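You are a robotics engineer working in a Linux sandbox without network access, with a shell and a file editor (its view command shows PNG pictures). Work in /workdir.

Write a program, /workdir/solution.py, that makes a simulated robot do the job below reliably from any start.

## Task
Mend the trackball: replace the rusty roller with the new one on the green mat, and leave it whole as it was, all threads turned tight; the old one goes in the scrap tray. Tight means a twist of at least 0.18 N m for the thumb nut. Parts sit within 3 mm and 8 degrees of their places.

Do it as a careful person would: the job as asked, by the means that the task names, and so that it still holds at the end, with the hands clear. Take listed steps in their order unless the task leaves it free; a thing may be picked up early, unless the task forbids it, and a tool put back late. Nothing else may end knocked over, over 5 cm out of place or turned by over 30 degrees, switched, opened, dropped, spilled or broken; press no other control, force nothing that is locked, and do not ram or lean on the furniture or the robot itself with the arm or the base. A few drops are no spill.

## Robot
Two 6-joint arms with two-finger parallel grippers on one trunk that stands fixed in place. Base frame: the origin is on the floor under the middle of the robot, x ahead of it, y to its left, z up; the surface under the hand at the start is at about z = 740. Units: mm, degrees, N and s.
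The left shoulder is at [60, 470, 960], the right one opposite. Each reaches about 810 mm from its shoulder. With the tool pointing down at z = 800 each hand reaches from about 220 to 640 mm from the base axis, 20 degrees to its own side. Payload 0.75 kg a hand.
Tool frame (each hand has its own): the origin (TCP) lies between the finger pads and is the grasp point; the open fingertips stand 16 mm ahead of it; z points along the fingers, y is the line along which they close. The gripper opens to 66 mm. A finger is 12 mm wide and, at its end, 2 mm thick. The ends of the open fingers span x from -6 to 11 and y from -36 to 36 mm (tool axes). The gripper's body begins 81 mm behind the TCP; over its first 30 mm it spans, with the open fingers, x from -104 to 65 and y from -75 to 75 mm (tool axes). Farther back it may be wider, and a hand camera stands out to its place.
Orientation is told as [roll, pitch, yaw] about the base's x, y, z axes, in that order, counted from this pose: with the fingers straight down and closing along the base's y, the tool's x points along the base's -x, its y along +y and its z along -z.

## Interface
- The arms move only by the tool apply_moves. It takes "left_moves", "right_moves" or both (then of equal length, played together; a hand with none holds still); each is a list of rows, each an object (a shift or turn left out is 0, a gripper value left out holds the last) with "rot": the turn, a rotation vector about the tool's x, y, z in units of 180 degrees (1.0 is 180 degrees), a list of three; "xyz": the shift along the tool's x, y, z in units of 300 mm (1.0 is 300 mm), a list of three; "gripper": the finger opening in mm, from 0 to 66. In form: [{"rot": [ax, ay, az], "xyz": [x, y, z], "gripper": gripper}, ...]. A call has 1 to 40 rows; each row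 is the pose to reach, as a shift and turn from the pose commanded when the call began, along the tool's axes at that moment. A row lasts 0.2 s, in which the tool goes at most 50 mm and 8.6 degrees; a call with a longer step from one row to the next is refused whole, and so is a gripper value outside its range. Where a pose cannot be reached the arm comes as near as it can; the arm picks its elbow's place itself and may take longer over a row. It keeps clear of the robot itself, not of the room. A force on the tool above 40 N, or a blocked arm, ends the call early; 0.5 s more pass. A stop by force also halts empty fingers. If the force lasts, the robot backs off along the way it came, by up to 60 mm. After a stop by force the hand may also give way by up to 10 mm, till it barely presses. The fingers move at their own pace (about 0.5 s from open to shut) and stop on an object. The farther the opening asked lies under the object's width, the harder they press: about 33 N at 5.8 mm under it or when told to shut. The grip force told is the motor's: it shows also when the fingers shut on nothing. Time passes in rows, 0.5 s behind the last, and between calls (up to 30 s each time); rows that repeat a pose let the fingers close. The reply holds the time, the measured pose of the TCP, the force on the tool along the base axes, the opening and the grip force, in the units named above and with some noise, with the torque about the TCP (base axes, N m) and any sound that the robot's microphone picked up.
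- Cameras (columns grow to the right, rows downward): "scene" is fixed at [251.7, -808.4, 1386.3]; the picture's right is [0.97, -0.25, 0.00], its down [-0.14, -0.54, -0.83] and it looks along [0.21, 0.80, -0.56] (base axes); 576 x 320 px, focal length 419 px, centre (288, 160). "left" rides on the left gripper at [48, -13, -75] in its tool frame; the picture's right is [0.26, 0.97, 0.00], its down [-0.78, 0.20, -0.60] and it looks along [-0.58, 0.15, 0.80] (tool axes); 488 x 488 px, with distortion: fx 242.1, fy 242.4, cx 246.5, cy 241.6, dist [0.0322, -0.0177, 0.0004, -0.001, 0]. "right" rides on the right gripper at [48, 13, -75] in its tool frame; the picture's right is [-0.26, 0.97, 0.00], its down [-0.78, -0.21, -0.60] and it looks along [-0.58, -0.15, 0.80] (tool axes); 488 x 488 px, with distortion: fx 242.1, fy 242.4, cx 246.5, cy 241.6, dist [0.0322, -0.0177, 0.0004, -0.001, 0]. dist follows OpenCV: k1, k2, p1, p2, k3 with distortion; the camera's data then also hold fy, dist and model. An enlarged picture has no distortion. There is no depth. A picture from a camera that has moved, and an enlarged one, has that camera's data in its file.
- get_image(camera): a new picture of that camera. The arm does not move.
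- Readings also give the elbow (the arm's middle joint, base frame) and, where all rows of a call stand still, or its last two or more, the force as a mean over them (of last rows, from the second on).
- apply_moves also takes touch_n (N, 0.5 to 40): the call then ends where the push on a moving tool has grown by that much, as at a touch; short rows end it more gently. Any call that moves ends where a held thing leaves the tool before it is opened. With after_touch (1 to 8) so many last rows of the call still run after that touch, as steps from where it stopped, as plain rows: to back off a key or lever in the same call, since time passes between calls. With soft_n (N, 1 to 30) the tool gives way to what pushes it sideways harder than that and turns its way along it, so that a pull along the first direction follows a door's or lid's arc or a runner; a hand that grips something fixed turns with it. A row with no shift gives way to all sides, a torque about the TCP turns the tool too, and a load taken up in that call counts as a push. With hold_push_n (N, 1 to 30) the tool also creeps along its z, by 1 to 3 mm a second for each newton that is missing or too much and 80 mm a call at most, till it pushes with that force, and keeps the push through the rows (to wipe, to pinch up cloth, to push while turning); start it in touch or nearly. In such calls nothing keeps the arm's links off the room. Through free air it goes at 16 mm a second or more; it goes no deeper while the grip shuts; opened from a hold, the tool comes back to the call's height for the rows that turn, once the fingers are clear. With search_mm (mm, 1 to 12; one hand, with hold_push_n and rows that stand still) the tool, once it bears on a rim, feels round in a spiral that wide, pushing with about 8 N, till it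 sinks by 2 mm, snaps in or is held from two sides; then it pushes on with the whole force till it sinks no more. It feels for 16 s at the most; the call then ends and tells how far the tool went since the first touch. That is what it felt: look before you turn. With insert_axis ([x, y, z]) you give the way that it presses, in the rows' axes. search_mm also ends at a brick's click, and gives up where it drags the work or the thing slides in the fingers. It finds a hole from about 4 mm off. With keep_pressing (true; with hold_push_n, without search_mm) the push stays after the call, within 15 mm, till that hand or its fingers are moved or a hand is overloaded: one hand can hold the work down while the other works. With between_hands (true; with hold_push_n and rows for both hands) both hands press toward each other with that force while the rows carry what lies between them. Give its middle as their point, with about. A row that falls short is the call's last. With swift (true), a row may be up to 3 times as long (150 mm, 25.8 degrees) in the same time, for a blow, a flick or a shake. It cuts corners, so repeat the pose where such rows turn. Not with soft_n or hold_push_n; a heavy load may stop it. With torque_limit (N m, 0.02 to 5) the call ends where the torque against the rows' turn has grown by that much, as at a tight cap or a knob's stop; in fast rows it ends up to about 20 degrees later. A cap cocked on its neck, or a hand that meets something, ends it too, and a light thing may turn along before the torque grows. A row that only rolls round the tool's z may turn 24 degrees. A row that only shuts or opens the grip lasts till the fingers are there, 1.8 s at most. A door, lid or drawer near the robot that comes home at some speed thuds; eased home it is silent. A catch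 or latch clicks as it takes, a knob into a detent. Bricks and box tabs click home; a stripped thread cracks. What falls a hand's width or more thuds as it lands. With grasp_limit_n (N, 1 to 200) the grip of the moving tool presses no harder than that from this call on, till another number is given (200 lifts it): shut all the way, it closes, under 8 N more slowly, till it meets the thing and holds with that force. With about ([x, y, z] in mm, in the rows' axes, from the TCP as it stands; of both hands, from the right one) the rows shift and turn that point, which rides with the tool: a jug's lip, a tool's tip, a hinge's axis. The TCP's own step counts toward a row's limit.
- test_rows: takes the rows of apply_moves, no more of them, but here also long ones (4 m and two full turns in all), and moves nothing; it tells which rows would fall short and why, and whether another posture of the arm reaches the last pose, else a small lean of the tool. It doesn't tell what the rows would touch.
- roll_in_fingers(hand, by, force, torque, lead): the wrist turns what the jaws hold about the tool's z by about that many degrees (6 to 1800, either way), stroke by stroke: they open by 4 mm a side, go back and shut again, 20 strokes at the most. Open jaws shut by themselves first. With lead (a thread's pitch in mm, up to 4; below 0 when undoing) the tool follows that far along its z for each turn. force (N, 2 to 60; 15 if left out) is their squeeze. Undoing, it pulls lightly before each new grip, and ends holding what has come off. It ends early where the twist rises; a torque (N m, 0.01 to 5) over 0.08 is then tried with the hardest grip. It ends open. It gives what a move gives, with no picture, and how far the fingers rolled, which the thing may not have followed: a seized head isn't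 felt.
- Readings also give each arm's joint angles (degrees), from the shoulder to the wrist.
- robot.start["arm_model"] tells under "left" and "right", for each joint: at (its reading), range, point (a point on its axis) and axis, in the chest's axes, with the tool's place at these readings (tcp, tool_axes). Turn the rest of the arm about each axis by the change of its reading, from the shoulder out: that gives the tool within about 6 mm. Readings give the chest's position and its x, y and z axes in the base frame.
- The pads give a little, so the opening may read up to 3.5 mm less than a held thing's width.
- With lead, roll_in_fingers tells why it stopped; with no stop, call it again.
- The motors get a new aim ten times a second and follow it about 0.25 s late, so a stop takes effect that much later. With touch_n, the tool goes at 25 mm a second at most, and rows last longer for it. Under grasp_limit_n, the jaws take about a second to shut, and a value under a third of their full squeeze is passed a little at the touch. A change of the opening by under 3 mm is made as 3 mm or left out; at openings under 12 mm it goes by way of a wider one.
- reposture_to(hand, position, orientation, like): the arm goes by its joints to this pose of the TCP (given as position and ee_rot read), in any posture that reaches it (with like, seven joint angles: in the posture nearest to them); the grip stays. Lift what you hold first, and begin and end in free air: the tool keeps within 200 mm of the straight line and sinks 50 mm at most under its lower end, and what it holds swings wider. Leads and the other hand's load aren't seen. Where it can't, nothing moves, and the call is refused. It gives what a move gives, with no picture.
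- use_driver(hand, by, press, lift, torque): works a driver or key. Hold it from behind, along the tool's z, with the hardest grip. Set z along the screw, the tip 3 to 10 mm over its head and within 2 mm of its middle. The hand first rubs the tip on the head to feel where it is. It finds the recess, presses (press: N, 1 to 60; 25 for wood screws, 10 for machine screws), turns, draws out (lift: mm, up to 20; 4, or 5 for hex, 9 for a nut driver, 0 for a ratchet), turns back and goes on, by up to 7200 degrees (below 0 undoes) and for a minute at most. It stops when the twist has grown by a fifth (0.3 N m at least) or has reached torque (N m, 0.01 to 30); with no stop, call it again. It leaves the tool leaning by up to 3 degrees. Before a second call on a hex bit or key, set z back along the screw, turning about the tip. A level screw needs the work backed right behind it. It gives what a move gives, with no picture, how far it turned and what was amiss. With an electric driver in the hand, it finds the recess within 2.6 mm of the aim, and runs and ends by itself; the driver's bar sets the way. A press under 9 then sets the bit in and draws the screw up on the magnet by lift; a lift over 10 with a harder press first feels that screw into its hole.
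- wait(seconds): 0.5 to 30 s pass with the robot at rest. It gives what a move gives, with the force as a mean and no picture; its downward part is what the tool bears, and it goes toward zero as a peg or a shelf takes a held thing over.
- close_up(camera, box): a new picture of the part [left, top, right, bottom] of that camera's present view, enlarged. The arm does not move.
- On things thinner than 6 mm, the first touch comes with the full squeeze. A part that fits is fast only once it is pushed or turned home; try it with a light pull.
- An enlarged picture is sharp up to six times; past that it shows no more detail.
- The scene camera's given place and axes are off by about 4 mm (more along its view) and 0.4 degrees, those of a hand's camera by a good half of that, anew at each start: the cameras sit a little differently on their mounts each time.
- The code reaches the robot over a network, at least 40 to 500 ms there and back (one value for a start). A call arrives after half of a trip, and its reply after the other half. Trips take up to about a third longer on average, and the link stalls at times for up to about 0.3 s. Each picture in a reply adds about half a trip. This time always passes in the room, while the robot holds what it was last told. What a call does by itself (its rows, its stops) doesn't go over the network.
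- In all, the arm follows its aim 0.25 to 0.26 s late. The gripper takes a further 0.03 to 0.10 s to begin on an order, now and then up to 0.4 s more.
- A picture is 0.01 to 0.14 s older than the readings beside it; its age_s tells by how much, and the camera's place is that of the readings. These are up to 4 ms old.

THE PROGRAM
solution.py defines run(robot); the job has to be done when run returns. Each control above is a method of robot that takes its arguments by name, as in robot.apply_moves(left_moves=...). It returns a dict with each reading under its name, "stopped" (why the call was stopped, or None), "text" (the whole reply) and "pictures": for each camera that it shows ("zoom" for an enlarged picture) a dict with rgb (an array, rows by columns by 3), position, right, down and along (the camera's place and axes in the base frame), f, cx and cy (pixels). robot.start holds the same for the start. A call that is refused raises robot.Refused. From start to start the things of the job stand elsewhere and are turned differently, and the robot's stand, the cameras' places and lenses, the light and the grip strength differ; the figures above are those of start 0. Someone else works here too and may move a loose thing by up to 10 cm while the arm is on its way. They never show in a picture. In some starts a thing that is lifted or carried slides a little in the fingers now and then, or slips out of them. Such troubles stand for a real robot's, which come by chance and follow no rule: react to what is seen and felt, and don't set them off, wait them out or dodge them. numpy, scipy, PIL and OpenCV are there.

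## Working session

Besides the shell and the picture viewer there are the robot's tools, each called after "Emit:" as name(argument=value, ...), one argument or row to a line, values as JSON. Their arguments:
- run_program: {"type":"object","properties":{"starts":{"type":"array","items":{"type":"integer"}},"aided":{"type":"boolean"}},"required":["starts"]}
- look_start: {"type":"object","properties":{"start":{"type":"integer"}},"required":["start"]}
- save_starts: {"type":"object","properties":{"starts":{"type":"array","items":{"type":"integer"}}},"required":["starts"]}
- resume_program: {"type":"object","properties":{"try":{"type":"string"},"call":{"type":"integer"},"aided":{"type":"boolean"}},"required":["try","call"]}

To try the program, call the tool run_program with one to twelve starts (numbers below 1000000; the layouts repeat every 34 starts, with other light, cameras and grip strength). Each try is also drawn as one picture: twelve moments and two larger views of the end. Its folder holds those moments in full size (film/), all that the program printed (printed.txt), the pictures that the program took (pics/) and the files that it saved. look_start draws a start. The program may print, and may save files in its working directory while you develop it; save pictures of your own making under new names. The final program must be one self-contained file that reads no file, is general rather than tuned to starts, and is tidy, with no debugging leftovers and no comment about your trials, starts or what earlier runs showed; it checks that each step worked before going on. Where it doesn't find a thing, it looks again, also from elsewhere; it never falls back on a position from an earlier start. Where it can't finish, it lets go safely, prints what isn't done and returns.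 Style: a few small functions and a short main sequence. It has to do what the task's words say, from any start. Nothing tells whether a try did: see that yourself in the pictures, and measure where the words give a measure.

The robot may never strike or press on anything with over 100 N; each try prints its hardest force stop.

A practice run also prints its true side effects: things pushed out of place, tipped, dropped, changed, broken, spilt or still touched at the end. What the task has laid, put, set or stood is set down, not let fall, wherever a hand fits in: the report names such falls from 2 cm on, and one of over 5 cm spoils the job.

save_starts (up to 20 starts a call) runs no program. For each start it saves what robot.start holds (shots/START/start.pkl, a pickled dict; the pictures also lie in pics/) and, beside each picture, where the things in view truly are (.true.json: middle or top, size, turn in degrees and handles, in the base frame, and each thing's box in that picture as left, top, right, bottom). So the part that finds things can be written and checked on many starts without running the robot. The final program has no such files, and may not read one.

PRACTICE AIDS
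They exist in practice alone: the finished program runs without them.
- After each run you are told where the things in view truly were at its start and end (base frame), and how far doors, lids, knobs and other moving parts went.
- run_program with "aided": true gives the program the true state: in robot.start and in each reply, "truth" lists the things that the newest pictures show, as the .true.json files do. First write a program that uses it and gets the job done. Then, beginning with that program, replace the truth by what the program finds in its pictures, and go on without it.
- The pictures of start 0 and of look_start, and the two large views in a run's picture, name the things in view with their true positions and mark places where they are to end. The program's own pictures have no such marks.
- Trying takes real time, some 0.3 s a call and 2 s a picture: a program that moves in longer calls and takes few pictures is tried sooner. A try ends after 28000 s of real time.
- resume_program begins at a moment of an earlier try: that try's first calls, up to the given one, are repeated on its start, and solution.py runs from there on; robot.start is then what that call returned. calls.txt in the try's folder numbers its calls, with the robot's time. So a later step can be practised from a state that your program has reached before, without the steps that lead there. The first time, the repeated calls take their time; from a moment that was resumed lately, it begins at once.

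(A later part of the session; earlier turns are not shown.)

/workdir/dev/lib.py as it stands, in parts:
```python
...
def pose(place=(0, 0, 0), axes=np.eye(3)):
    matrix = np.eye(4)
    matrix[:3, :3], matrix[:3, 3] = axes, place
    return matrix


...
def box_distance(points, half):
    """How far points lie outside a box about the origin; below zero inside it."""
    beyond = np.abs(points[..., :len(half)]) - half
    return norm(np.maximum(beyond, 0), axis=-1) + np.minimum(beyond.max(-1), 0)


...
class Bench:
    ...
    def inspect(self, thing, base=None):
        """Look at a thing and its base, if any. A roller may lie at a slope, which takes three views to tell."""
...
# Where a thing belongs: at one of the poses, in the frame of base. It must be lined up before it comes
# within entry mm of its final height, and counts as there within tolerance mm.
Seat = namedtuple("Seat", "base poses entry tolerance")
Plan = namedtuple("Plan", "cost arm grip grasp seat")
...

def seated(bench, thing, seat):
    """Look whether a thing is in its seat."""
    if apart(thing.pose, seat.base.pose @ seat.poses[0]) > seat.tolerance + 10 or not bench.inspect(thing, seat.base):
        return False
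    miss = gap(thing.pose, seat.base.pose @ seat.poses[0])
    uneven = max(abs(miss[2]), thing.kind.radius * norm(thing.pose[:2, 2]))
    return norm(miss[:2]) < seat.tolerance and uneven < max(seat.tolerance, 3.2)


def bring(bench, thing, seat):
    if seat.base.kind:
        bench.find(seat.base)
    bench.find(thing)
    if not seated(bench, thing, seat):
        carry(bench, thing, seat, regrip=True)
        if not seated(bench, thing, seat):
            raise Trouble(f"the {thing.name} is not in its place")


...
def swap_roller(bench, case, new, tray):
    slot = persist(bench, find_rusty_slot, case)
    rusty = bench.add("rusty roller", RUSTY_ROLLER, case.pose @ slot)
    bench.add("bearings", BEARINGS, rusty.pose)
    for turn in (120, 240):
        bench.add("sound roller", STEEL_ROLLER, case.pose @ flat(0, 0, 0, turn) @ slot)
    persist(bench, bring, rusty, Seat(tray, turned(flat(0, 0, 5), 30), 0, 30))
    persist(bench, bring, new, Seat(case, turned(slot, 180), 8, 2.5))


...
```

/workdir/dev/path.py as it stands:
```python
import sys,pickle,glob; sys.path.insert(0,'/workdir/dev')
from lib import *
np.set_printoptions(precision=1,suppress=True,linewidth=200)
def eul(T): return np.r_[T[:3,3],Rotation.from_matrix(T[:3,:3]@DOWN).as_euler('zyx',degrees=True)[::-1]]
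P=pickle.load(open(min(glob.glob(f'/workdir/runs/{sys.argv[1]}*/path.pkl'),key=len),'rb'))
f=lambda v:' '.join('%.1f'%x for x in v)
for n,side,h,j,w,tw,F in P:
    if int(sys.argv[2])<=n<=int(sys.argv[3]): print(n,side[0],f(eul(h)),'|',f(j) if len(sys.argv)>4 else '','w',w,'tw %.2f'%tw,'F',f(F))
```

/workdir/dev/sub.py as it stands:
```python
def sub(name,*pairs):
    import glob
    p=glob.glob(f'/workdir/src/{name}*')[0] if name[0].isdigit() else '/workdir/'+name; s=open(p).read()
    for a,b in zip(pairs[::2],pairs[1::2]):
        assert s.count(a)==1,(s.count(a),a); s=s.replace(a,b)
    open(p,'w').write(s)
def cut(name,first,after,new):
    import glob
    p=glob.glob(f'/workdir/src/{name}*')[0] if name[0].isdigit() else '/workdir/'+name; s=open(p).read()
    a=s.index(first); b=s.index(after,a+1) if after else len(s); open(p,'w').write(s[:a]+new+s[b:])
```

Emit:
run_program(
  starts=[58,59,60,61,65,39,45,46,49,48,64,36],
  aided=true,
)

```text
start 58: the program ran to its end; ended at 2100 s after 1253 calls; force stops 0; side effects: none; picture: runs/035_start58/film.png
truly, at the start (base frame, mm): roller middle [497.0, 191.0, 753.0], turned -32.0 degrees; yellow ball middle [495.0, 80.0, 786.0], turned -90.0 degrees; trackball cover middle [495.0, 80.0, 799.0], turned -90.0 degrees; thumb nut middle [447.0, 128.0, 804.0], turned -90.0 degrees; thumb nut middle [543.0, 32.0, 804.0], turned -90.0 degrees; scrap tray top [473.0, -122.0, 751.0], turned -17.0 degrees; scrap tray middle [473.0, -122.0, 758.0], turned -17.0 degrees; trackball case middle [495.0, 80.0, 777.0], turned -90.0 degrees; green mat middle [465.0, 80.0, 751.0], turned -90.0 degrees; yellow cloth middle [453.0, -347.0, 759.0], its own corners [[495.0, -449.0, 741.0], [478.0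, -341.0, 741.0], [344.0, -259.0, 742.0], [531.0, -343.0, 742.0]], 25% lying open
truly, at the end (base frame, mm): roller middle [521.0, 73.0, 769.0], turned -96.0 degrees; yellow ball middle [495.0, 76.0, 786.0], turned -95.0 degrees; trackball cover middle [495.0, 75.0, 799.0], turned -96.0 degrees; thumb nut middle [452.0, 128.0, 804.0], turned 69.0 degrees; thumb nut middle [538.0, 23.0, 804.0], turned 118.0 degrees; rusty roller middle [478.0, -130.0, 758.0], turned 44.0 degrees; scrap tray top [473.0, -122.0, 751.0], turned -17.0 degrees; yellow cloth middle [453.0, -347.0, 759.0], its own corners [[495.0, -449.0, 741.0], [478.0, -341.0, 741.0], [344.0, -259.0, 742.0], [531.0, -343.0, 742.0]], 25% lying open; pocket spray middle [355.0, -557.0, 783.0], turned -90.0 degrees; dusting brush middle [355.0, -620.0, 777.0], turned -90.0 degrees; blue spray cap middle [355.0, -683.0, 753.0], turned 90.0 degrees; scrap tray middle [473.0, -122.0, 758.0], turned -17.0 degrees; swab tube middle [355.0, -746.0, 780.0], turned -90.0 degrees; green mat middle [465.0, 81.0, 751.0], turned -90.0 degrees; trackball case middle [495.0, 75.0, 777.0], turned -96.0 degrees
A thumb nut is tight at 0.36 N m.
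A thumb nut is tight at 0.22 N m.

start 59: the program ran to its end; ended at 2012 s after 1241 calls; force stops 0; side effects: none; picture: runs/035_start59/film.png
truly, at the start (base frame, mm): roller middle [351.0, 105.0, 753.0], turned -106.0 degrees; yellow ball middle [495.0, 80.0, 786.0], turned -90.0 degrees; trackball cover middle [495.0, 80.0, 799.0], turned -90.0 degrees; thumb nut middle [447.0, 128.0, 804.0], turned -90.0 degrees; thumb nut middle [543.0, 32.0, 804.0], turned -90.0 degrees; scrap tray top [550.0, -79.0, 751.0], turned 78.0 degrees; trackball case middle [495.0, 80.0, 777.0], turned -90.0 degrees; green mat middle [465.0, 80.0, 751.0], turned -90.0 degrees; scrap tray middle [550.0, -79.0, 758.0], turned 78.0 degrees; yellow cloth middle [453.0, -347.0, 759.0], its own corners [[495.0, -449.0, 741.0], [478.0, -341.0, 741.0], [344.0, -259.0, 742.0], [531.0, -343.0, 742.0]], 25% lying open
truly, at the end (base frame, mm): roller middle [516.0, 69.0, 769.0], turned -101.0 degrees; yellow ball middle [490.0, 74.0, 786.0], turned -99.0 degrees; trackball cover middle [490.0, 74.0, 799.0], turned -100.0 degrees; thumb nut middle [528.0, 18.0, 804.0], turned 63.0 degrees; rusty roller middle [555.0, -76.0, 758.0], turned -142.0 degrees; scrap tray top [550.0, -78.0, 751.0], turned 78.0 degrees; pocket spray middle [355.0, -557.0, 783.0], turned -90.0 degrees; yellow cloth middle [453.0, -347.0, 759.0], its own corners [[495.0, -449.0, 741.0], [478.0, -341.0, 741.0], [344.0, -259.0, 742.0], [531.0, -343.0, 742.0]], 25% lying open; dusting brush middle [355.0, -620.0, 777.0], turned -90.0 degrees; blue spray cap middle [355.0, -683.0, 753.0], turned 90.0 degrees; teal arcade button middle [627.0, 460.0, 756.0], turned 90.0 degrees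; swab tube middle [355.0, -746.0, 780.0], turned -90.0 degrees; green mat middle [465.0, 81.0, 751.0], turned -90.0 degrees; trackball case middle [490.0, 74.0, 777.0], turned -101.0 degrees; black tray middle [520.0, -675.0, 754.0], turned -90.0 degrees
A thumb nut is tight at 0.39 N m.
A thumb nut is tight at 0.32 N m.

start 60: the program ran to its end; ended at 2004 s after 1309 calls; force stops 0; side effects: none; picture: runs/035_start60/film.png
truly, at the start (base frame, mm): roller middle [303.0, -135.0, 747.0], turned -137.0 degrees; yellow ball middle [495.0, 80.0, 786.0], turned -90.0 degrees; trackball cover middle [495.0, 80.0, 799.0], turned -90.0 degrees; thumb nut middle [447.0, 128.0, 804.0], turned -90.0 degrees; thumb nut middle [543.0, 32.0, 804.0], turned -90.0 degrees; scrap tray top [478.0, -122.0, 751.0], turned -174.0 degrees; scrap tray middle [478.0, -122.0, 758.0], turned -174.0 degrees; trackball case middle [495.0, 80.0, 777.0], turned -90.0 degrees; green mat middle [465.0, 80.0, 751.0], turned -90.0 degrees; yellow cloth middle [453.0, -347.0, 759.0], its own corners [[495.0, -449.0, 741.0], [479.0, -341.0, 741.0], [344.0, -259.0, 742.0], [531.0, -343.0, 742.0]], 25% lying open; trackball leaflet middle [769.0, -245.0, 873.0], turned -90.0 degrees; pocket spray middle [355.0, -557.0, 783.0], turned -90.0 degrees
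truly, at the end (base frame, mm): roller middle [515.0, 69.0, 769.0], turned -102.0 degrees; yellow ball middle [489.0, 75.0, 786.0], turned -29.0 degrees; trackball cover middle [489.0, 75.0, 799.0], turned -102.0 degrees; thumb nut middle [452.0, 132.0, 804.0], turned 64.0 degrees; thumb nut middle [526.0, 18.0, 804.0], turned 121.0 degrees; rusty roller middle [482.0, -120.0, 758.0], turned -144.0 degrees; scrap tray top [478.0, -122.0, 751.0], turned -174.0 degrees; yellow cloth middle [453.0, -347.0, 759.0], its own corners [[495.0, -449.0, 741.0], [479.0, -341.0, 741.0], [344.0, -259.0, 742.0], [531.0, -343.0, 742.0]], 25% lying open; pocket spray middle [355.0, -557.0, 783.0], turned -90.0 degrees; dusting brush middle [355.0, -620.0, 777.0], turned -90.0 degrees; orange arcade button middle [555.0, 528.0, 756.0], turned 90.0 degrees; teal arcade button middle [627.0, 460.0, 756.0], turned 90.0 degrees; scrap tray middle [478.0, -122.0, 758.0], turned -174.0 degrees; blue spray cap middle [355.0, -683.0, 753.0], turned 90.0 degrees; white arcade button middle [627.0, 528.0, 756.0], turned 90.0 degrees; swab tube middle [355.0, -746.0, 780.0], turned -90.0 degrees
A thumb nut is tight at 0.38 N m.
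A thumb nut is tight at 0.24 N m.

start 61: the program ran to its end; ended at 1802 s after 1087 calls; force stops 0; side effects: none; picture: runs/035_start61/film.png
truly, at the start (base frame, mm): roller middle [313.0, 51.0, 753.0], turned 27.0 degrees; yellow ball middle [445.0, 80.0, 786.0], turned -90.0 degrees; trackball cover middle [445.0, 80.0, 799.0], turned -90.0 degrees; thumb nut middle [397.0, 128.0, 804.0], turned -90.0 degrees; thumb nut middle [493.0, 32.0, 804.0], turned -90.0 degrees; scrap tray top [493.0, -73.0, 751.0], turned -13.0 degrees; scrap tray middle [493.0, -73.0, 758.0], turned -13.0 degrees; yellow cloth middle [403.0, -347.0, 759.0], its own corners [[445.0, -449.0, 741.0], [429.0, -341.0, 741.0], [294.0, -259.0, 742.0], [481.0, -343.0, 742.0]], 25% lying open; trackball case middle [445.0, 80.0, 777.0], turned -90.0 degrees; green mat middle [415.0, 80.0, 751.0], turned -90.0 degrees; trackball leaflet middle [719.0, -245.0, 873.0], turned -90.0 degrees; teal arcade button middle [577.0, 460.0, 756.0], turned 90.0 degrees; gamepad leaflet middle [719.0, 190.0, 873.0], turned -90.0 degrees; orange arcade button middle [505.0, 528.0, 756.0], turned 90.0 degrees; white arcade button middle [577.0, 528.0, 756.0], turned 90.0 degrees; yellow arcade button middle [649.0, 460.0, 756.0], turned 90.0 degrees
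truly, at the end (base frame, mm): yellow ball middle [445.0, 78.0, 786.0], turned -91.0 degrees; trackball cover middle [445.0, 78.0, 799.0], turned -93.0 degrees; thumb nut middle [400.0, 128.0, 804.0], turned 21.0 degrees; thumb nut middle [491.0, 27.0, 804.0], turned -65.0 degrees; rusty roller middle [491.0, -71.0, 758.0], turned -6.0 degrees; scrap tray top [493.0, -73.0, 751.0], turned -13.0 degrees; yellow cloth middle [403.0, -347.0, 759.0], its own corners [[445.0, -449.0, 741.0], [429.0, -341.0, 741.0], [294.0, -259.0, 742.0], [481.0, -343.0, 742.0]], 25% lying open; pocket spray middle [305.0, -557.0, 783.0], turned -90.0 degrees; pink arcade button middle [505.0, 460.0, 756.0], turned 90.0 degrees; dusting brush middle [305.0, -620.0, 777.0], turned -90.0 degrees; orange arcade button middle [505.0, 528.0, 756.0], turned 90.0 degrees; teal arcade button middle [577.0, 460.0, 756.0], turned 90.0 degrees; white arcade button middle [577.0, 528.0, 756.0], turned 90.0 degrees; blue spray cap middle [305.0, -683.0, 753.0], turned 90.0 degrees; yellow arcade button middle [649.0, 460.0, 756.0], turned 90.0 degrees; swab tube middle [305.0, -746.0, 780.0], turned -90.0 degrees
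A thumb nut is tight at 0.32 N m.
A thumb nut is tight at 0.25 N m.

start 65: the program ran to its end; ended at 2150 s after 1192 calls; force stops 0; side effects: none; picture: runs/035_start65/film.png
truly, at the start (base frame, mm): roller middle [295.0, 115.0, 753.0], turned 77.0 degrees; yellow ball middle [445.0, 80.0, 786.0], turned -90.0 degrees; trackball cover middle [445.0, 80.0, 799.0], turned -90.0 degrees; thumb nut middle [397.0, 128.0, 804.0], turned -90.0 degrees; thumb nut middle [493.0, 32.0, 804.0], turned -90.0 degrees; scrap tray top [430.0, -101.0, 751.0], turned -101.0 degrees; scrap tray middle [430.0, -101.0, 758.0], turned -101.0 degrees; trackball case middle [445.0, 80.0, 777.0], turned -90.0 degrees; green mat middle [415.0, 80.0, 751.0], turned -90.0 degrees; yellow cloth middle [403.0, -347.0, 759.0], its own corners [[445.0, -449.0, 741.0], [429.0, -341.0, 741.0], [294.0, -259.0, 742.0], [481.0, -343.0, 742.0]], 25% lying open
truly, at the end (base frame, mm): yellow ball middle [447.0, 71.0, 786.0], turned -98.0 degrees; trackball cover middle [446.0, 70.0, 799.0], turned -99.0 degrees; thumb nut middle [407.0, 126.0, 804.0], turned 17.0 degrees; thumb nut middle [487.0, 16.0, 804.0], turned -1.0 degrees; rusty roller middle [433.0, -97.0, 758.0], turned -126.0 degrees; scrap tray top [430.0, -101.0, 751.0], turned -101.0 degrees; yellow cloth middle [403.0, -347.0, 759.0], its own corners [[445.0, -449.0, 741.0], [429.0, -341.0, 741.0], [294.0, -259.0, 742.0], [481.0, -343.0, 742.0]], 25% lying open; pocket spray middle [305.0, -557.0, 783.0], turned -90.0 degrees; pink arcade button middle [505.0, 460.0, 756.0], turned 90.0 degrees; dusting brush middle [305.0, -620.0, 777.0], turned -90.0 degrees; orange arcade button middle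 [505.0, 528.0, 756.0], turned 90.0 degrees; teal arcade button middle [577.0, 460.0, 756.0], turned 90.0 degrees; white arcade button middle [577.0, 528.0, 756.0], turned 90.0 degrees; blue spray cap middle [305.0, -683.0, 753.0], turned 90.0 degrees; yellow arcade button middle [649.0, 460.0, 756.0], turned 90.0 degrees; scrap tray middle [430.0, -101.0, 758.0], turned -101.0 degrees
A thumb nut is tight at 0.34 N m.
A thumb nut is tight at 0.20 N m.

start 39: the program ran to its end; ended at 2330 s after 1274 calls; force stops 0; side effects: none; picture: runs/035_start39/film.png
truly, at the start (base frame, mm): roller middle [453.0, -87.0, 753.0], turned 102.0 degrees; yellow ball middle [495.0, 130.0, 786.0], turned -90.0 degrees; trackball cover middle [495.0, 130.0, 799.0], turned -90.0 degrees; thumb nut middle [447.0, 178.0, 804.0], turned -90.0 degrees; thumb nut middle [543.0, 82.0, 804.0], turned -90.0 degrees; scrap tray top [553.0, -21.0, 751.0], turned 151.0 degrees; trackball case middle [495.0, 130.0, 777.0], turned -90.0 degrees; green mat middle [465.0, 130.0, 751.0], turned -90.0 degrees; scrap tray middle [553.0, -21.0, 758.0], turned 151.0 degrees; yellow cloth middle [453.0, -297.0, 759.0], its own corners [[495.0, -399.0, 741.0], [478.0, -291.0, 741.0], [344.0, -209.0, 742.0], [531.0, -293.0, 742.0]], 25% lying open; pink arcade button middle [555.0, 510.0, 756.0], turned 90.0 degrees; gamepad leaflet middle [769.0, 240.0, 873.0], turned -90.0 degrees; teal arcade button middle [627.0, 510.0, 756.0], turned 90.0 degrees
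truly, at the end (base frame, mm): roller middle [480.0, 153.0, 769.0], turned -156.0 degrees; roller middle [517.0, 126.0, 769.0], turned -96.0 degrees; yellow ball middle [491.0, 128.0, 786.0], turned -34.0 degrees; trackball cover middle [492.0, 129.0, 799.0], turned -96.0 degrees; thumb nut middle [448.0, 181.0, 804.0], turned 8.0 degrees; thumb nut middle [534.0, 76.0, 804.0], turned 36.0 degrees; rusty roller middle [552.0, -21.0, 758.0], turned -88.0 degrees; scrap tray top [553.0, -21.0, 751.0], turned 151.0 degrees; pocket spray middle [355.0, -507.0, 783.0], turned -90.0 degrees; dusting brush middle [355.0, -570.0, 777.0], turned -90.0 degrees; yellow cloth middle [453.0, -297.0, 759.0], its own corners [[495.0, -399.0, 741.0], [478.0, -291.0, 741.0], [344.0, -209.0, 742.0], [531.0, -293.0, 742.0]], 25% lying open; blue spray cap middle [355.0, -633.0, 753.0], turned 90.0 degrees; pink arcade button middle [555.0, 510.0, 756.0], turned 90.0 degrees; swab tube middle [355.0, -696.0, 780.0], turned -90.0 degrees; orange arcade button middle [555.0, 578.0, 756.0], turned 90.0 degrees; trackball case middle [491.0, 128.0, 777.0], turned -96.0 degrees
A thumb nut is tight at 0.20 N m.
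A thumb nut is tight at 0.26 N m.

start 45: the program ran to its end; ended at 1712 s after 973 calls; force stops 0; side effects: none; picture: runs/035_start45/film.png
truly, at the start (base frame, mm): roller middle [304.0, -31.0, 753.0], turned 32.0 degrees; yellow ball middle [445.0, -20.0, 786.0], turned -90.0 degrees; trackball cover middle [445.0, -20.0, 799.0], turned -90.0 degrees; thumb nut middle [397.0, 28.0, 804.0], turned -90.0 degrees; thumb nut middle [493.0, -68.0, 804.0], turned -90.0 degrees; scrap tray top [455.0, -181.0, 751.0], turned 139.0 degrees; scrap tray middle [455.0, -181.0, 758.0], turned 139.0 degrees; trackball case middle [445.0, -20.0, 777.0], turned -90.0 degrees; green mat middle [415.0, -20.0, 751.0], turned -90.0 degrees; yellow cloth middle [403.0, -447.0, 759.0], its own corners [[445.0, -549.0, 741.0], [428.0, -441.0, 741.0], [294.0, -359.0, 742.0], [481.0, -443.0, 742.0]], 25% lying open; trackball leaflet middle [719.0, -345.0, 873.0], turned -90.0 degrees; gamepad leaflet middle [719.0, 90.0, 873.0], turned -90.0 degrees
truly, at the end (base frame, mm): yellow ball middle [448.0, -22.0, 786.0], turned -105.0 degrees; trackball cover middle [448.0, -22.0, 799.0], turned -91.0 degrees; thumb nut middle [401.0, 26.0, 804.0], turned 53.0 degrees; thumb nut middle [496.0, -71.0, 804.0], turned 110.0 degrees; rusty roller middle [448.0, -182.0, 758.0], turned 46.0 degrees; scrap tray top [455.0, -181.0, 751.0], turned 139.0 degrees; yellow cloth middle [403.0, -447.0, 759.0], its own corners [[445.0, -549.0, 741.0], [428.0, -441.0, 741.0], [294.0, -359.0, 742.0], [481.0, -443.0, 742.0]], 25% lying open; pink arcade button middle [505.0, 360.0, 756.0], turned 90.0 degrees; pocket spray middle [305.0, -657.0, 783.0], turned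 -90.0 degrees; scrap tray middle [455.0, -181.0, 758.0], turned 139.0 degrees; dusting brush middle [305.0, -720.0, 777.0], turned -90.0 degrees; yellow arcade button middle [649.0, 360.0, 756.0], turned 90.0 degrees; arcade stick case middle [590.0, 620.0, 784.0], turned -90.0 degrees; trackball leaflet middle [719.0, -345.0, 873.0], turned -90.0 degrees
A thumb nut is tight at 0.32 N m.
A thumb nut is tight at 0.32 N m.

start 46: the program ran to its end; ended at 2155 s after 1035 calls; force stops 0; side effects: none; picture: runs/035_start46/film.png
truly, at the start (base frame, mm): roller middle [329.0, 19.0, 753.0], turned -62.0 degrees; yellow ball middle [445.0, 30.0, 786.0], turned -90.0 degrees; trackball cover middle [445.0, 30.0, 799.0], turned -90.0 degrees; thumb nut middle [397.0, 78.0, 804.0], turned -90.0 degrees; thumb nut middle [493.0, -18.0, 804.0], turned -90.0 degrees; scrap tray top [476.0, -133.0, 751.0], turned 69.0 degrees; scrap tray middle [476.0, -133.0, 758.0], turned 69.0 degrees; yellow cloth middle [403.0, -397.0, 759.0], its own corners [[445.0, -499.0, 741.0], [428.0, -391.0, 741.0], [294.0, -309.0, 742.0], [481.0, -393.0, 742.0]], 25% lying open; trackball case middle [445.0, 30.0, 777.0], turned -90.0 degrees; green mat middle [415.0, 30.0, 751.0], turned -90.0 degrees; trackball leaflet middle [719.0, -295.0, 873.0], turned -90.0 degrees; gamepad leaflet middle [719.0, 140.0, 873.0], turned -90.0 degrees
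truly, at the end (base frame, mm): yellow ball middle [455.0, 24.0, 786.0], turned -108.0 degrees; trackball cover middle [455.0, 23.0, 799.0], turned -91.0 degrees; thumb nut middle [408.0, 73.0, 804.0], turned 58.0 degrees; thumb nut middle [502.0, -25.0, 804.0], turned 122.0 degrees; rusty roller middle [475.0, -128.0, 758.0], turned -140.0 degrees; scrap tray top [476.0, -133.0, 751.0], turned 69.0 degrees; yellow cloth middle [403.0, -397.0, 759.0], its own corners [[445.0, -499.0, 741.0], [428.0, -391.0, 741.0], [294.0, -309.0, 742.0], [481.0, -393.0, 742.0]], 25% lying open; pocket spray middle [305.0, -607.0, 783.0], turned -90.0 degrees; dusting brush middle [305.0, -670.0, 777.0], turned -90.0 degrees; scrap tray middle [476.0, -133.0, 758.0], turned 69.0 degrees; blue spray cap middle [305.0, -733.0, 753.0], turned 90.0 degrees; trackball leaflet middle [719.0, -295.0, 873.0], turned -90.0 degrees
A thumb nut is tight at 0.42 N m.
A thumb nut is tight at 0.29 N m.

start 49: the program ran to its end; ended at 2309 s after 1267 calls; force stops 0; side effects: none; picture: runs/035_start49/film.png
truly, at the start (base frame, mm): roller middle [294.0, -29.0, 753.0], turned 109.0 degrees; yellow ball middle [445.0, 30.0, 786.0], turned -90.0 degrees; trackball cover middle [445.0, 30.0, 799.0], turned -90.0 degrees; thumb nut middle [397.0, 78.0, 804.0], turned -90.0 degrees; thumb nut middle [493.0, -18.0, 804.0], turned -90.0 degrees; scrap tray top [428.0, -149.0, 751.0], turned -34.0 degrees; trackball case middle [445.0, 30.0, 777.0], turned -90.0 degrees; green mat middle [415.0, 30.0, 751.0], turned -90.0 degrees; scrap tray middle [428.0, -149.0, 758.0], turned -34.0 degrees; pink arcade button middle [505.0, 410.0, 756.0], turned 90.0 degrees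; gamepad leaflet middle [719.0, 140.0, 873.0], turned -90.0 degrees; teal arcade button middle [577.0, 410.0, 756.0], turned 90.0 degrees; orange arcade button middle [505.0, 478.0, 756.0], turned 90.0 degrees; yellow cloth middle [403.0, -397.0, 759.0], its own corners [[445.0, -499.0, 741.0], [429.0, -391.0, 741.0], [294.0, -309.0, 742.0], [481.0, -393.0, 742.0]], 25% lying open; yellow arcade button middle [649.0, 410.0, 756.0], turned 90.0 degrees; white arcade button middle [577.0, 478.0, 756.0], turned 90.0 degrees
truly, at the end (base frame, mm): yellow ball middle [459.0, 23.0, 786.0], turned -113.0 degrees; trackball cover middle [459.0, 22.0, 799.0], turned -95.0 degrees; thumb nut middle [416.0, 75.0, 804.0], turned 34.0 degrees; thumb nut middle [503.0, -29.0, 804.0], turned 122.0 degrees; rusty roller middle [430.0, -148.0, 758.0], turned -114.0 degrees; scrap tray top [428.0, -150.0, 751.0], turned -34.0 degrees; yellow cloth middle [403.0, -397.0, 759.0], its own corners [[445.0, -499.0, 741.0], [429.0, -391.0, 741.0], [294.0, -309.0, 742.0], [481.0, -393.0, 742.0]], 25% lying open; orange arcade button middle [505.0, 478.0, 756.0], turned 90.0 degrees; pocket spray middle [305.0, -607.0, 783.0], turned -90.0 degrees; white arcade button middle [577.0, 478.0, 756.0], turned 90.0 degrees; dusting brush middle [305.0, -670.0, 777.0], turned -90.0 degrees; scrap tray middle [428.0, -150.0, 758.0], turned -34.0 degrees; yellow arcade button middle [649.0, 410.0, 756.0], turned 90.0 degrees; blue arcade button middle [649.0, 478.0, 756.0], turned 90.0 degrees; blue spray cap middle [305.0, -733.0, 753.0], turned 90.0 degrees; trackball leaflet middle [719.0, -295.0, 873.0], turned -90.0 degrees
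A thumb nut is tight at 0.33 N m.
A thumb nut is tight at 0.27 N m.

start 48: the program ran to its end; ended at 2302 s after 1366 calls; force stops 0; side effects: none; picture: runs/035_start48/film.png
truly, at the start (base frame, mm): roller middle [372.0, -181.0, 753.0], turned 171.0 degrees; yellow ball middle [445.0, 80.0, 786.0], turned -90.0 degrees; trackball cover middle [445.0, 80.0, 799.0], turned -90.0 degrees; thumb nut middle [397.0, 128.0, 804.0], turned -90.0 degrees; thumb nut middle [493.0, 32.0, 804.0], turned -90.0 degrees; scrap tray top [402.0, -76.0, 751.0], turned -74.0 degrees; scrap tray middle [402.0, -76.0, 758.0], turned -74.0 degrees; trackball case middle [445.0, 80.0, 777.0], turned -90.0 degrees; green mat middle [415.0, 80.0, 751.0], turned -90.0 degrees; yellow cloth middle [403.0, -347.0, 759.0], its own corners [[445.0, -449.0, 741.0], [428.0, -341.0, 741.0], [294.0, -259.0, 742.0], [481.0, -343.0, 742.0]], 25% lying open; gamepad leaflet middle [719.0, 190.0, 873.0], turned -90.0 degrees; trackball leaflet middle [719.0, -245.0, 873.0], turned -90.0 degrees
truly, at the end (base frame, mm): yellow ball middle [447.0, 77.0, 786.0], turned -93.0 degrees; trackball cover middle [447.0, 78.0, 799.0], turned -94.0 degrees; thumb nut middle [403.0, 128.0, 804.0], turned 55.0 degrees; thumb nut middle [492.0, 26.0, 804.0], turned -88.0 degrees; rusty roller middle [401.0, -80.0, 758.0], turned -131.0 degrees; scrap tray top [403.0, -75.0, 751.0], turned -75.0 degrees; yellow cloth middle [403.0, -347.0, 759.0], its own corners [[445.0, -449.0, 741.0], [428.0, -341.0, 741.0], [294.0, -259.0, 742.0], [481.0, -343.0, 742.0]], 25% lying open; pocket spray middle [305.0, -557.0, 783.0], turned -90.0 degrees; dusting brush middle [305.0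, -620.0, 777.0], turned -90.0 degrees; blue spray cap middle [305.0, -683.0, 753.0], turned 90.0 degrees; swab tube middle [305.0, -746.0, 780.0], turned -90.0 degrees; scrap tray middle [403.0, -75.0, 758.0], turned -75.0 degrees; trackball case middle [447.0, 77.0, 777.0], turned -94.0 degrees; green mat middle [415.0, 80.0, 751.0], turned -90.0 degrees; black tray middle [470.0, -675.0, 754.0], turned -90.0 degrees
A thumb nut is tight at 0.35 N m.
A thumb nut is tight at 0.22 N m.

start 64: the program ran to its end; ended at 1403 s after 705 calls; force stops 0; side effects: none; picture: runs/035_start64/film.png
truly, at the start (base frame, mm): roller middle [444.0, 226.0, 753.0], turned -175.0 degrees; yellow ball middle [495.0, 130.0, 786.0], turned -90.0 degrees; trackball cover middle [495.0, 130.0, 799.0], turned -90.0 degrees; thumb nut middle [447.0, 178.0, 804.0], turned -90.0 degrees; thumb nut middle [543.0, 82.0, 804.0], turned -90.0 degrees; scrap tray top [327.0, 136.0, 751.0], turned -89.0 degrees; scrap tray middle [326.0, 136.0, 758.0], turned -89.0 degrees; trackball case middle [495.0, 130.0, 777.0], turned -90.0 degrees; green mat middle [465.0, 130.0, 751.0], turned -90.0 degrees; yellow cloth middle [453.0, -297.0, 759.0], its own corners [[495.0, -399.0, 741.0], [478.0, -291.0, 741.0], [344.0, -209.0, 742.0], [531.0, -293.0, 742.0]], 25% lying open; pink arcade button middle [555.0, 510.0, 756.0], turned 90.0 degrees; gamepad leaflet middle [769.0, 240.0, 873.0], turned -90.0 degrees; teal arcade button middle [627.0, 510.0, 756.0], turned 90.0 degrees; orange arcade button middle [555.0, 578.0, 756.0], turned 90.0 degrees
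truly, at the end (base frame, mm): roller middle [445.0, 225.0, 754.0], turned -175.0 degrees; roller middle [485.0, 105.0, 769.0], turned 152.0 degrees; roller middle [523.0, 129.0, 769.0], turned -88.0 degrees; yellow ball middle [550.0, 270.0, 776.0], turned -73.0 degrees; trackball cover middle [421.0, 328.0, 753.0], turned -90.0 degrees; thumb nut middle [367.0, 23.0, 754.0], turned 92.0 degrees; thumb nut middle [450.0, -4.0, 754.0], turned 10.0 degrees; rusty roller middle [425.0, -126.0, 760.0], turned -122.0 degrees; scrap tray top [414.0, -87.0, 761.0], turned -127.0 degrees; pocket spray middle [355.0, -507.0, 783.0], turned -90.0 degrees; dusting brush middle [355.0, -570.0, 777.0], turned -90.0 degrees; yellow cloth middle [453.0, -297.0, 759.0], its own corners [[495.0, -399.0, 741.0], [478.0, -291.0, 741.0], [344.0, -209.0, 742.0], [531.0, -293.0, 742.0]], 25% lying open; blue spray cap middle [355.0, -633.0, 753.0], turned 90.0 degrees; pink arcade button middle [555.0, 510.0, 756.0], turned 90.0 degrees; swab tube middle [355.0, -696.0, 780.0], turned -90.0 degrees; orange arcade button middle [555.0, 578.0, 756.0], turned 90.0 degrees
The trackball is not mended: the scrap tray is not where it was.

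start 36: the program ran to its end; ended at 1631 s after 1025 calls; force stops 0; side effects: none; picture: runs/035_start36/film.png
truly, at the start (base frame, mm): roller middle [276.0, -216.0, 753.0], turned 89.0 degrees; yellow ball middle [395.0, -20.0, 786.0], turned -90.0 degrees; trackball cover middle [395.0, -20.0, 799.0], turned -90.0 degrees; thumb nut middle [347.0, 28.0, 804.0], turned -90.0 degrees; thumb nut middle [443.0, -68.0, 804.0], turned -90.0 degrees; scrap tray top [466.0, -174.0, 751.0], turned 109.0 degrees; yellow cloth middle [353.0, -447.0, 759.0], its own corners [[395.0, -549.0, 741.0], [379.0, -441.0, 741.0], [244.0, -359.0, 742.0], [431.0, -443.0, 742.0]], 25% lying open; scrap tray middle [466.0, -174.0, 758.0], turned 109.0 degrees; trackball case middle [395.0, -20.0, 777.0], turned -90.0 degrees; green mat middle [365.0, -20.0, 751.0], turned -90.0 degrees; trackball leaflet middle [669.0, -345.0, 873.0], turned -90.0 degrees; pink arcade button middle [455.0, 360.0, 756.0], turned 90.0 degrees
truly, at the end (base frame, mm): yellow ball middle [397.0, -22.0, 786.0], turned -86.0 degrees; trackball cover middle [396.0, -22.0, 799.0], turned -88.0 degrees; thumb nut middle [347.0, 24.0, 804.0], turned 61.0 degrees; thumb nut middle [446.0, -68.0, 804.0], turned 51.0 degrees; rusty roller middle [468.0, -175.0, 758.0], turned 54.0 degrees; scrap tray top [466.0, -174.0, 751.0], turned 109.0 degrees; yellow cloth middle [353.0, -447.0, 759.0], its own corners [[395.0, -549.0, 741.0], [379.0, -441.0, 741.0], [244.0, -359.0, 742.0], [431.0, -443.0, 742.0]], 25% lying open; orange arcade button middle [455.0, 428.0, 756.0], turned 90.0 degrees; pink arcade button middle [455.0, 360.0, 756.0], turned 90.0 degrees; white arcade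 button middle [527.0, 428.0, 756.0], turned 90.0 degrees; teal arcade button middle [527.0, 360.0, 756.0], turned 90.0 degrees; pocket spray middle [255.0, -657.0, 783.0], turned -90.0 degrees; scrap tray middle [466.0, -174.0, 758.0], turned 109.0 degrees; blue arcade button middle [599.0, 428.0, 756.0], turned 90.0 degrees; yellow arcade button middle [599.0, 360.0, 756.0], turned 90.0 degrees; trackball leaflet middle [669.0, -345.0, 873.0], turned -90.0 degrees
A thumb nut is tight at 0.24 N m.
A thumb nut is tight at 0.24 N m.
```

```bash
cd /workdir; for d in runs/035_*; do echo == $d; grep -E 'TROUBLE' $d/notes.txt | cut -c1-110; done; grep -E 'tray|TROUBLE|^bring|^set_down|^take ' runs/035_start64/notes.txt | cut -c1-120 | head -50
```

```text
== runs/035_start36
== runs/035_start39
TROUBLE 680 the left arm was stopped: stopped in row 5 (left hand): the held thing left the tool; the commande
== runs/035_start45
== runs/035_start46
== runs/035_start48
TROUBLE 874 the left arm was stopped: stopped in row 5 (left hand): the held thing left the tool; the commande
== runs/035_start49
== runs/035_start58
== runs/035_start59
TROUBLE 349 the left arm was stopped: stopped in row 3 (left hand): the held thing left the tool; the commande
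== runs/035_start60
TROUBLE 668 the new roller is not in its place
== runs/035_start61
== runs/035_start64
TROUBLE 400 the rusty roller is not in its place
TROUBLE 444 the fingers did not close on the rusty roller
TROUBLE 487 the fingers did not close on the rusty roller
TROUBLE 525 the fingers did not close on the rusty roller
TROUBLE 561 the fingers did not close on the rusty roller
TROUBLE 605 the scrap tray is not where it was
TROUBLE 693 the scrap tray is not where it was
TROUBLE 697 the rusty roller or its place is out of reach
== runs/035_start65
  see 43 scrap tray  [-136.6    3.3    0.   -88. ] true [-139.     6.    11.5] -89.0 9
take 128 thumb nut l
set_down 135 l
take 238 thumb nut l
set_down 246 l
take 275 cover l
set_down 283 l
bring 304 ball l
take 326 ball l
set_down 334 l
bring 353 rusty roller l
  see 355 scrap tray  [-134.4    1.2    0.   -90. ] true [-139.     6.    10.5] -90.0 9
take 371 rusty roller l
set_down 377 l
  see 381 scrap tray  [-140.9    9.     0.   -94. ] true [-139.     6.    10.5] -90.0 9
  see 384 scrap tray  [-136.9    8.     0.   -92. ] true [-139.     6.    10.5] -90.0 9
  see 396 scrap tray  [-135.9    8.5    0.   -92. ] true [-140.     6.    10.5] -90.0 9
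  see 398 scrap tray  [-144.4    6.7    0.   -90. ] true [-140.     6.    10.5] -90.0 9
  see 400 scrap tray  [-135.7    8.7    0.   -90. ] true [-140.     6.    10.5] -90.0 9
TROUBLE 400 the rusty roller is not in its place
bring 407 rusty roller l
  see 409 scrap tray  [-136.7    2.7    0.   -90. ] true [-140.     6.    10.5] -90.0 9
  see 425 scrap tray  [-136.7    7.2    0.   -94. ] true [-140.     6.    10.5] -90.0 9
  see 428 scrap tray  [-135.9    6.3    0.   -88. ] true [-140.     6.    10.5] -90.0 9
  see 431 scrap tray  [-138.3    7.9    0.   -90. ] true [-140.     6.    10.5] -90.0 9
take 443 rusty roller l
TROUBLE 444 the fingers did not close on the rusty roller
bring 451 rusty roller l
  see 454 scrap tray  [-135.     4.6    0.   -90. ] true [-137.     6.    11.5] -89.0 9
  see 464 scrap tray  [-135.2    4.9    0.   -86. ] true [-137.     6.    11.5] -89.0 9
  see 467 scrap tray  [-132.9    5.4    0.   -88. ] true [-137.     6.    11.5] -89.0 9
  see 470 scrap tray  [-136.    4.    0.  -90.] true [-137.     6.    11.5] -89.0 9
take 486 rusty roller l
TROUBLE 487 the fingers did not close on the rusty roller
bring 493 rusty roller l
  see 496 scrap tray  [-132.1    1.4    0.   -90. ] true [-134.     4.    11.5] -90.0 10
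  see 507 scrap tray  [-135.2    6.7    0.   -84. ] true [-134.     4.    11.5] -90.0 10
  see 510 scrap tray  [-135.5    0.2    0.   -88. ] true [-134.     4.    11.5] -90.0 10
  see 513 scrap tray  [-131.6    4.     0.   -92. ] true [-134.     4.    11.5] -90.0 10
take 524 rusty roller l
TROUBLE 525 the fingers did not close on the rusty roller
bring 531 rusty roller l
  see 534 scrap tray  [-126.9   -2.3    0.   -92. ] true [-131.     2.    12.5] -91.0 11
  see 544 scrap tray  [-130.5    4.     0.   -92. ] true [-131.     2.    12.5] -91.0 11
  see 547 scrap tray  [-129.8    1.4    0.   -86. ] true [-131.     2.    12.5] -91.0 11
  see 550 scrap tray  [-128.7    3.4    0.   -92. ] true [-131.     2.    12.5] -91.0 11
take 560 rusty roller l
TROUBLE 561 the fingers did not close on the rusty roller
bring 568 rusty roller l
  see 571 scrap tray  [-123.8    4.3    0.   -92. ] true [-127.     1.    13.5] -90.0 12
```

View /workdir/runs/035_start64/film.png

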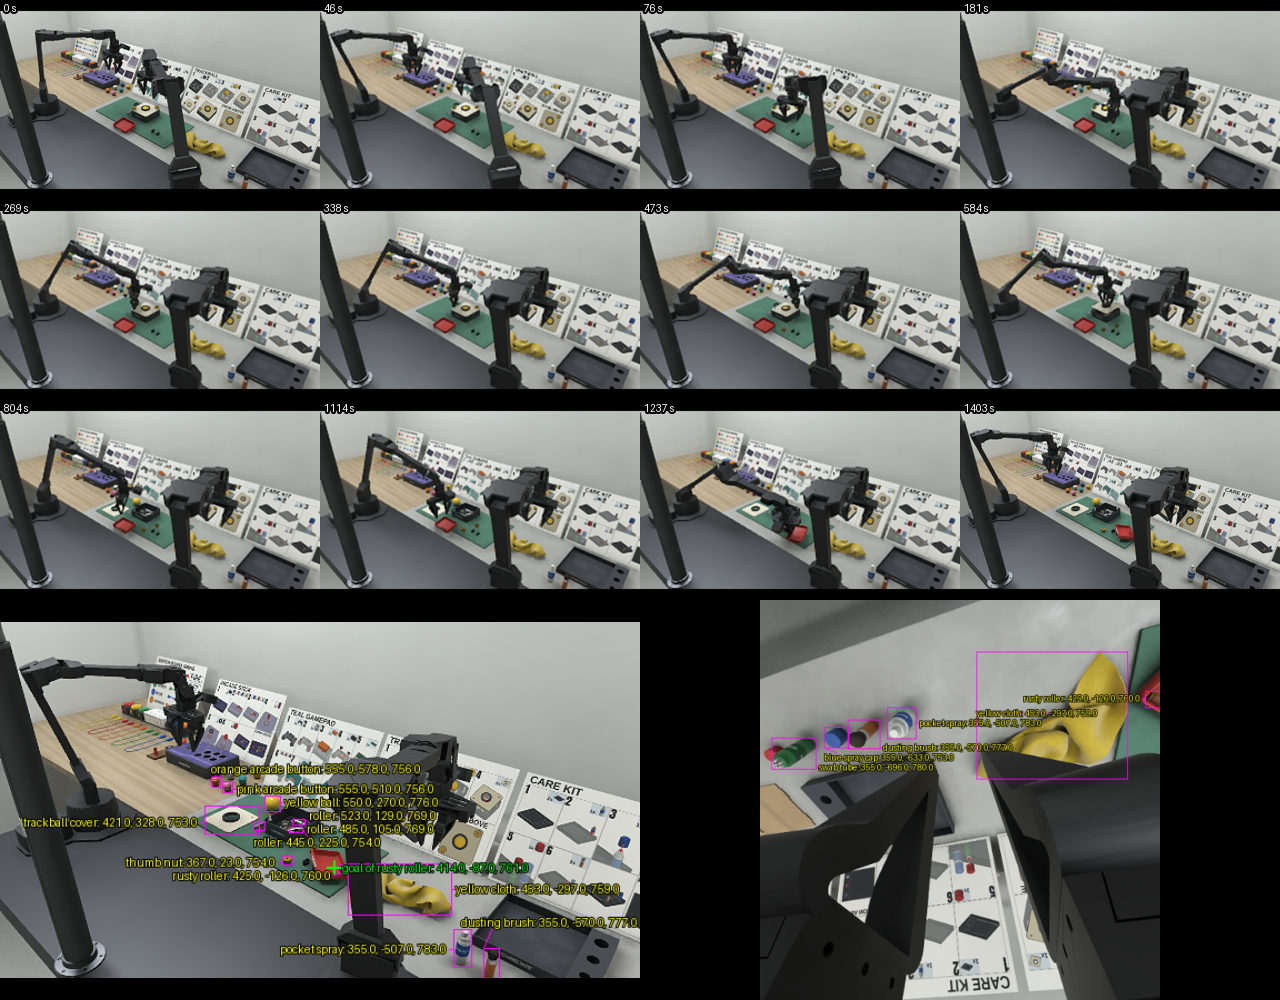

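```bash
cd /workdir; PYTHONPATH=dev python3 - <<'E'
from sub import *
sub('70','''# within entry mm of its final height, and counts as there within tolerance mm.
Seat = namedtuple("Seat", "base poses entry tolerance")''','''# within entry mm of its final height, and counts as there within tolerance mm of an area of half size room.
Seat = namedtuple("Seat", "base poses entry tolerance room", defaults=[(0, 0)])''')
cut('70','def seated(','def bring(','''def seated(bench, thing, seat):
    """Look whether a thing is in its seat."""
    def offset():
        return (inv(seat.base.pose @ seat.poses[0]) @ thing.pose)[:3, 3]

    if box_distance(offset(), seat.room) > seat.tolerance + 10 or not bench.inspect(thing, seat.base):
        return False
    uneven = max(abs(offset()[2]), thing.kind.radius * norm(thing.pose[:2, 2]))
    return box_distance(offset(), seat.room) < seat.tolerance and uneven < max(seat.tolerance, 3.2)


''')
sub('90','30), 0, 30))','30), 0, 25, (29, 16)))')
E
grep -E 'rusty' runs/035_start64/notes.txt | sed -n '9,26p' | cut -c1-150;  grep -B16 -A3 'TROUBLE' runs/035_start60/notes.txt | cut -c1-170; python3 dev/path.py 035_start60 640 660
```

```text
  see 396 rusty roller  NOT FOUND true [-172.    -9.     5.5] -88.0 59
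  see 398 rusty roller  NOT FOUND true [-172.    -9.     5.5] -88.0 59
  see 400 rusty roller  NOT FOUND true [-172.    -9.     5.5] -88.0 59
  tri 400 rusty roller -0.40 z-3.9 s0; -> [-136.9    8.     5.    -0.     0.   118. ] true [-172.    -9.     5.5] -88.0 59
TROUBLE 400 the rusty roller is not in its place
bring 407 rusty roller l
  see 411 rusty roller  NOT FOUND true [-172.    -9.     5.5] -88.0 59
  see 413 rusty roller  NOT FOUND true [-172.    -9.     5.5] -88.0 59
  see 415 rusty roller  NOT FOUND true [-172.    -9.     5.5] -88.0 59
  tri 415 rusty roller -0.40 z-3.9 s0; -> [-136.9    8.     5.    -0.     0.   118. ] true [-172.    -9.     5.5] -88.0 59
  see 419 rusty roller  [-174.2   -8.3    4.5   92. ] true [-172.    -9.     5.5] -88.0 59
  see 421 rusty roller  [-172.6  -10.3    4.5   92. ] true [-172.    -9.     5.5] -88.0 59
  see 423 rusty roller  [-169.7   -8.2    4.5   94. ] true [-172.    -9.     5.5] -88.0 59
  tri 423 rusty roller 0.28 z-1.6 s1; 0.30 z-1.0 s1; -> [-171.7   -8.7   -1.     1.5    0.1   93.5] true [-172.    -9.     5.5] -88.0 59
  see 425 rusty roller  [-171.7   -9.2   -1.    89.5] true [-172.    -9.     5.5] -88.0 59
  see 428 rusty roller  [-172.    -9.    -1.    93.5] true [-172.    -9.     5.5] -88.0 59
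  see 431 rusty roller  [-171.4   -9.4   -1.    93.5] true [-172.    -9.     5.5] -88.0 59
  tri 431 rusty roller 0.32 z-1.2 s-4; -> [-171.8   -9.4   -1.    -0.     0.    93.5] true [-172.    -9.     5.5] -88.0 59
  see 612 new roller  [-107.5 -125.3    0.    60. ] true [-107.  -125.     7.5] -120.0 144
  settle 613 +12 () [ 0.6  0.1 -0.7  0.3 -0.1  0. ]
take 625 new roller l
  width 10.6 grasp [  -0.    -0.2    3.8   -3.9   -0.3 -180. ]
set_down 637 l
  hold 640 None [  -0.    -0.2    3.8   -3.9   -0.3 -180. ] at [13.1 24.3 70.8] true [ 15.  -23.   22.5] 149.0 11
  see 640 case  [28.6  0.1  0.1 -0.9] true [29.   0.  30.5] -91.0 0
  hold 642 None [  -0.    -0.2    3.8   -3.9   -0.3 -180. ] at [15.2 23.3 32.4] true [ 15.  -23.   22.5] 149.0 11
  see 642 case  [28.6 -0.   0.  -0.8] true [29.   0.  30.5] -91.0 0
  see 664 case  [29.  -0.  -0.1 -0.9] true [29.   0.  30.5] -91.0 0
  see 664 new roller  [  15.8   22.8   15.7 -148.8] true [16.  23.  22.5] 29.0 143
  see 666 case  [28.7 -0.3  0.1 -0.8] true [29.   0.  30.5] -91.0 0
  see 666 new roller  [  16.7   21.7   15.7 -140.8] true [16.  23.  22.5] 29.0 143
  see 668 case  [28.8 -0.1  0.2 -0.8] true [29.   0.  30.5] -91.0 0
  see 668 new roller  [  15.4   22.5   15.7 -152.8] true [16.  23.  22.5] 29.0 143
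  tri 668 new roller 0.13 z12.4 s-1; 0.17 z11.2 s1; -> [  17.    22.4   11.2   -0.9    1.2 -142.3] true [16.  23.  22.5] 29.0 143
TROUBLE 668 the new roller is not in its place
free_hand 668 l
bring 668 new roller l
  see 670 case  [28.6 -0.   0.3 -0.9] true [29.   0.  30.5] -91.0 0
641 l 15.4 23.6 36.5 3.2 2.4 29.0 |  w 10.7 tw -0.03 F 11.1 -10.7 1.2
643 l 14.0 25.7 29.3 3.9 2.8 29.0 |  w 10.7 tw -0.03 F -12.2 11.0 -3.4
644 l 15.6 23.7 29.7 3.4 2.4 29.5 |  w 10.7 tw -0.02 F 3.7 -2.8 -2.7
645 l 15.8 23.7 29.8 3.4 2.3 29.4 |  w 10.7 tw 0.05 F -1.2 1.4 -0.9
646 l 15.8 23.6 30.0 3.4 2.2 29.3 |  w 10.7 tw 0.06 F -1.3 0.4 -0.2
647 l 14.8 22.1 30.1 3.1 2.5 29.0 |  w 10.7 tw -0.01 F -12.2 10.1 -1.8
648 l 15.5 21.8 30.0 3.0 2.3 28.9 |  w 10.7 tw 0.01 F 15.9 -12.7 -1.0
649 l 15.5 23.0 29.9 3.3 2.3 28.8 |  w 10.7 tw -0.01 F -4.2 3.0 -2.2
650 l 15.5 24.3 26.1 3.6 2.3 29.2 |  w 10.7 tw -0.00 F -10.0 6.3 -2.5
651 l 16.2 23.1 24.9 3.3 2.1 29.3 |  w 10.7 tw -0.02 F -3.2 2.2 0.1
652 l 16.1 22.3 22.2 3.1 2.0 29.1 |  w 10.7 tw 0.01 F 12.9 -10.0 0.7
653 l 15.9 23.4 19.8 3.4 2.1 29.1 |  w 10.7 tw -0.03 F 2.1 -2.4 0.8
654 l 15.9 23.5 19.8 3.4 2.1 29.1 |  w 23.8 tw -0.03 F 9.5 -8.4 0.5
655 l 14.9 23.8 19.5 3.4 2.4 29.0 |  w 23.8 tw 0.02 F 17.1 -16.2 -2.5
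656 l 16.0 24.1 22.5 3.6 2.3 29.0 |  w 23.8 tw -0.00 F -11.2 8.4 -3.7
657 l 16.4 23.2 26.2 3.4 2.2 29.0 |  w 23.8 tw 0.02 F 7.0 -5.2 -3.1
658 l 16.4 23.5 28.7 3.4 2.1 29.0 |  w 23.8 tw -0.02 F 18.7 -14.9 -2.2
659 l 14.2 25.0 29.4 3.8 2.6 29.1 |  w 23.8 tw 0.01 F -3.2 1.6 -3.5
660 l 15.7 23.6 33.7 3.5 2.3 29.1 |  w 23.8 tw -0.01 F 15.9 -13.3 -2.8
```

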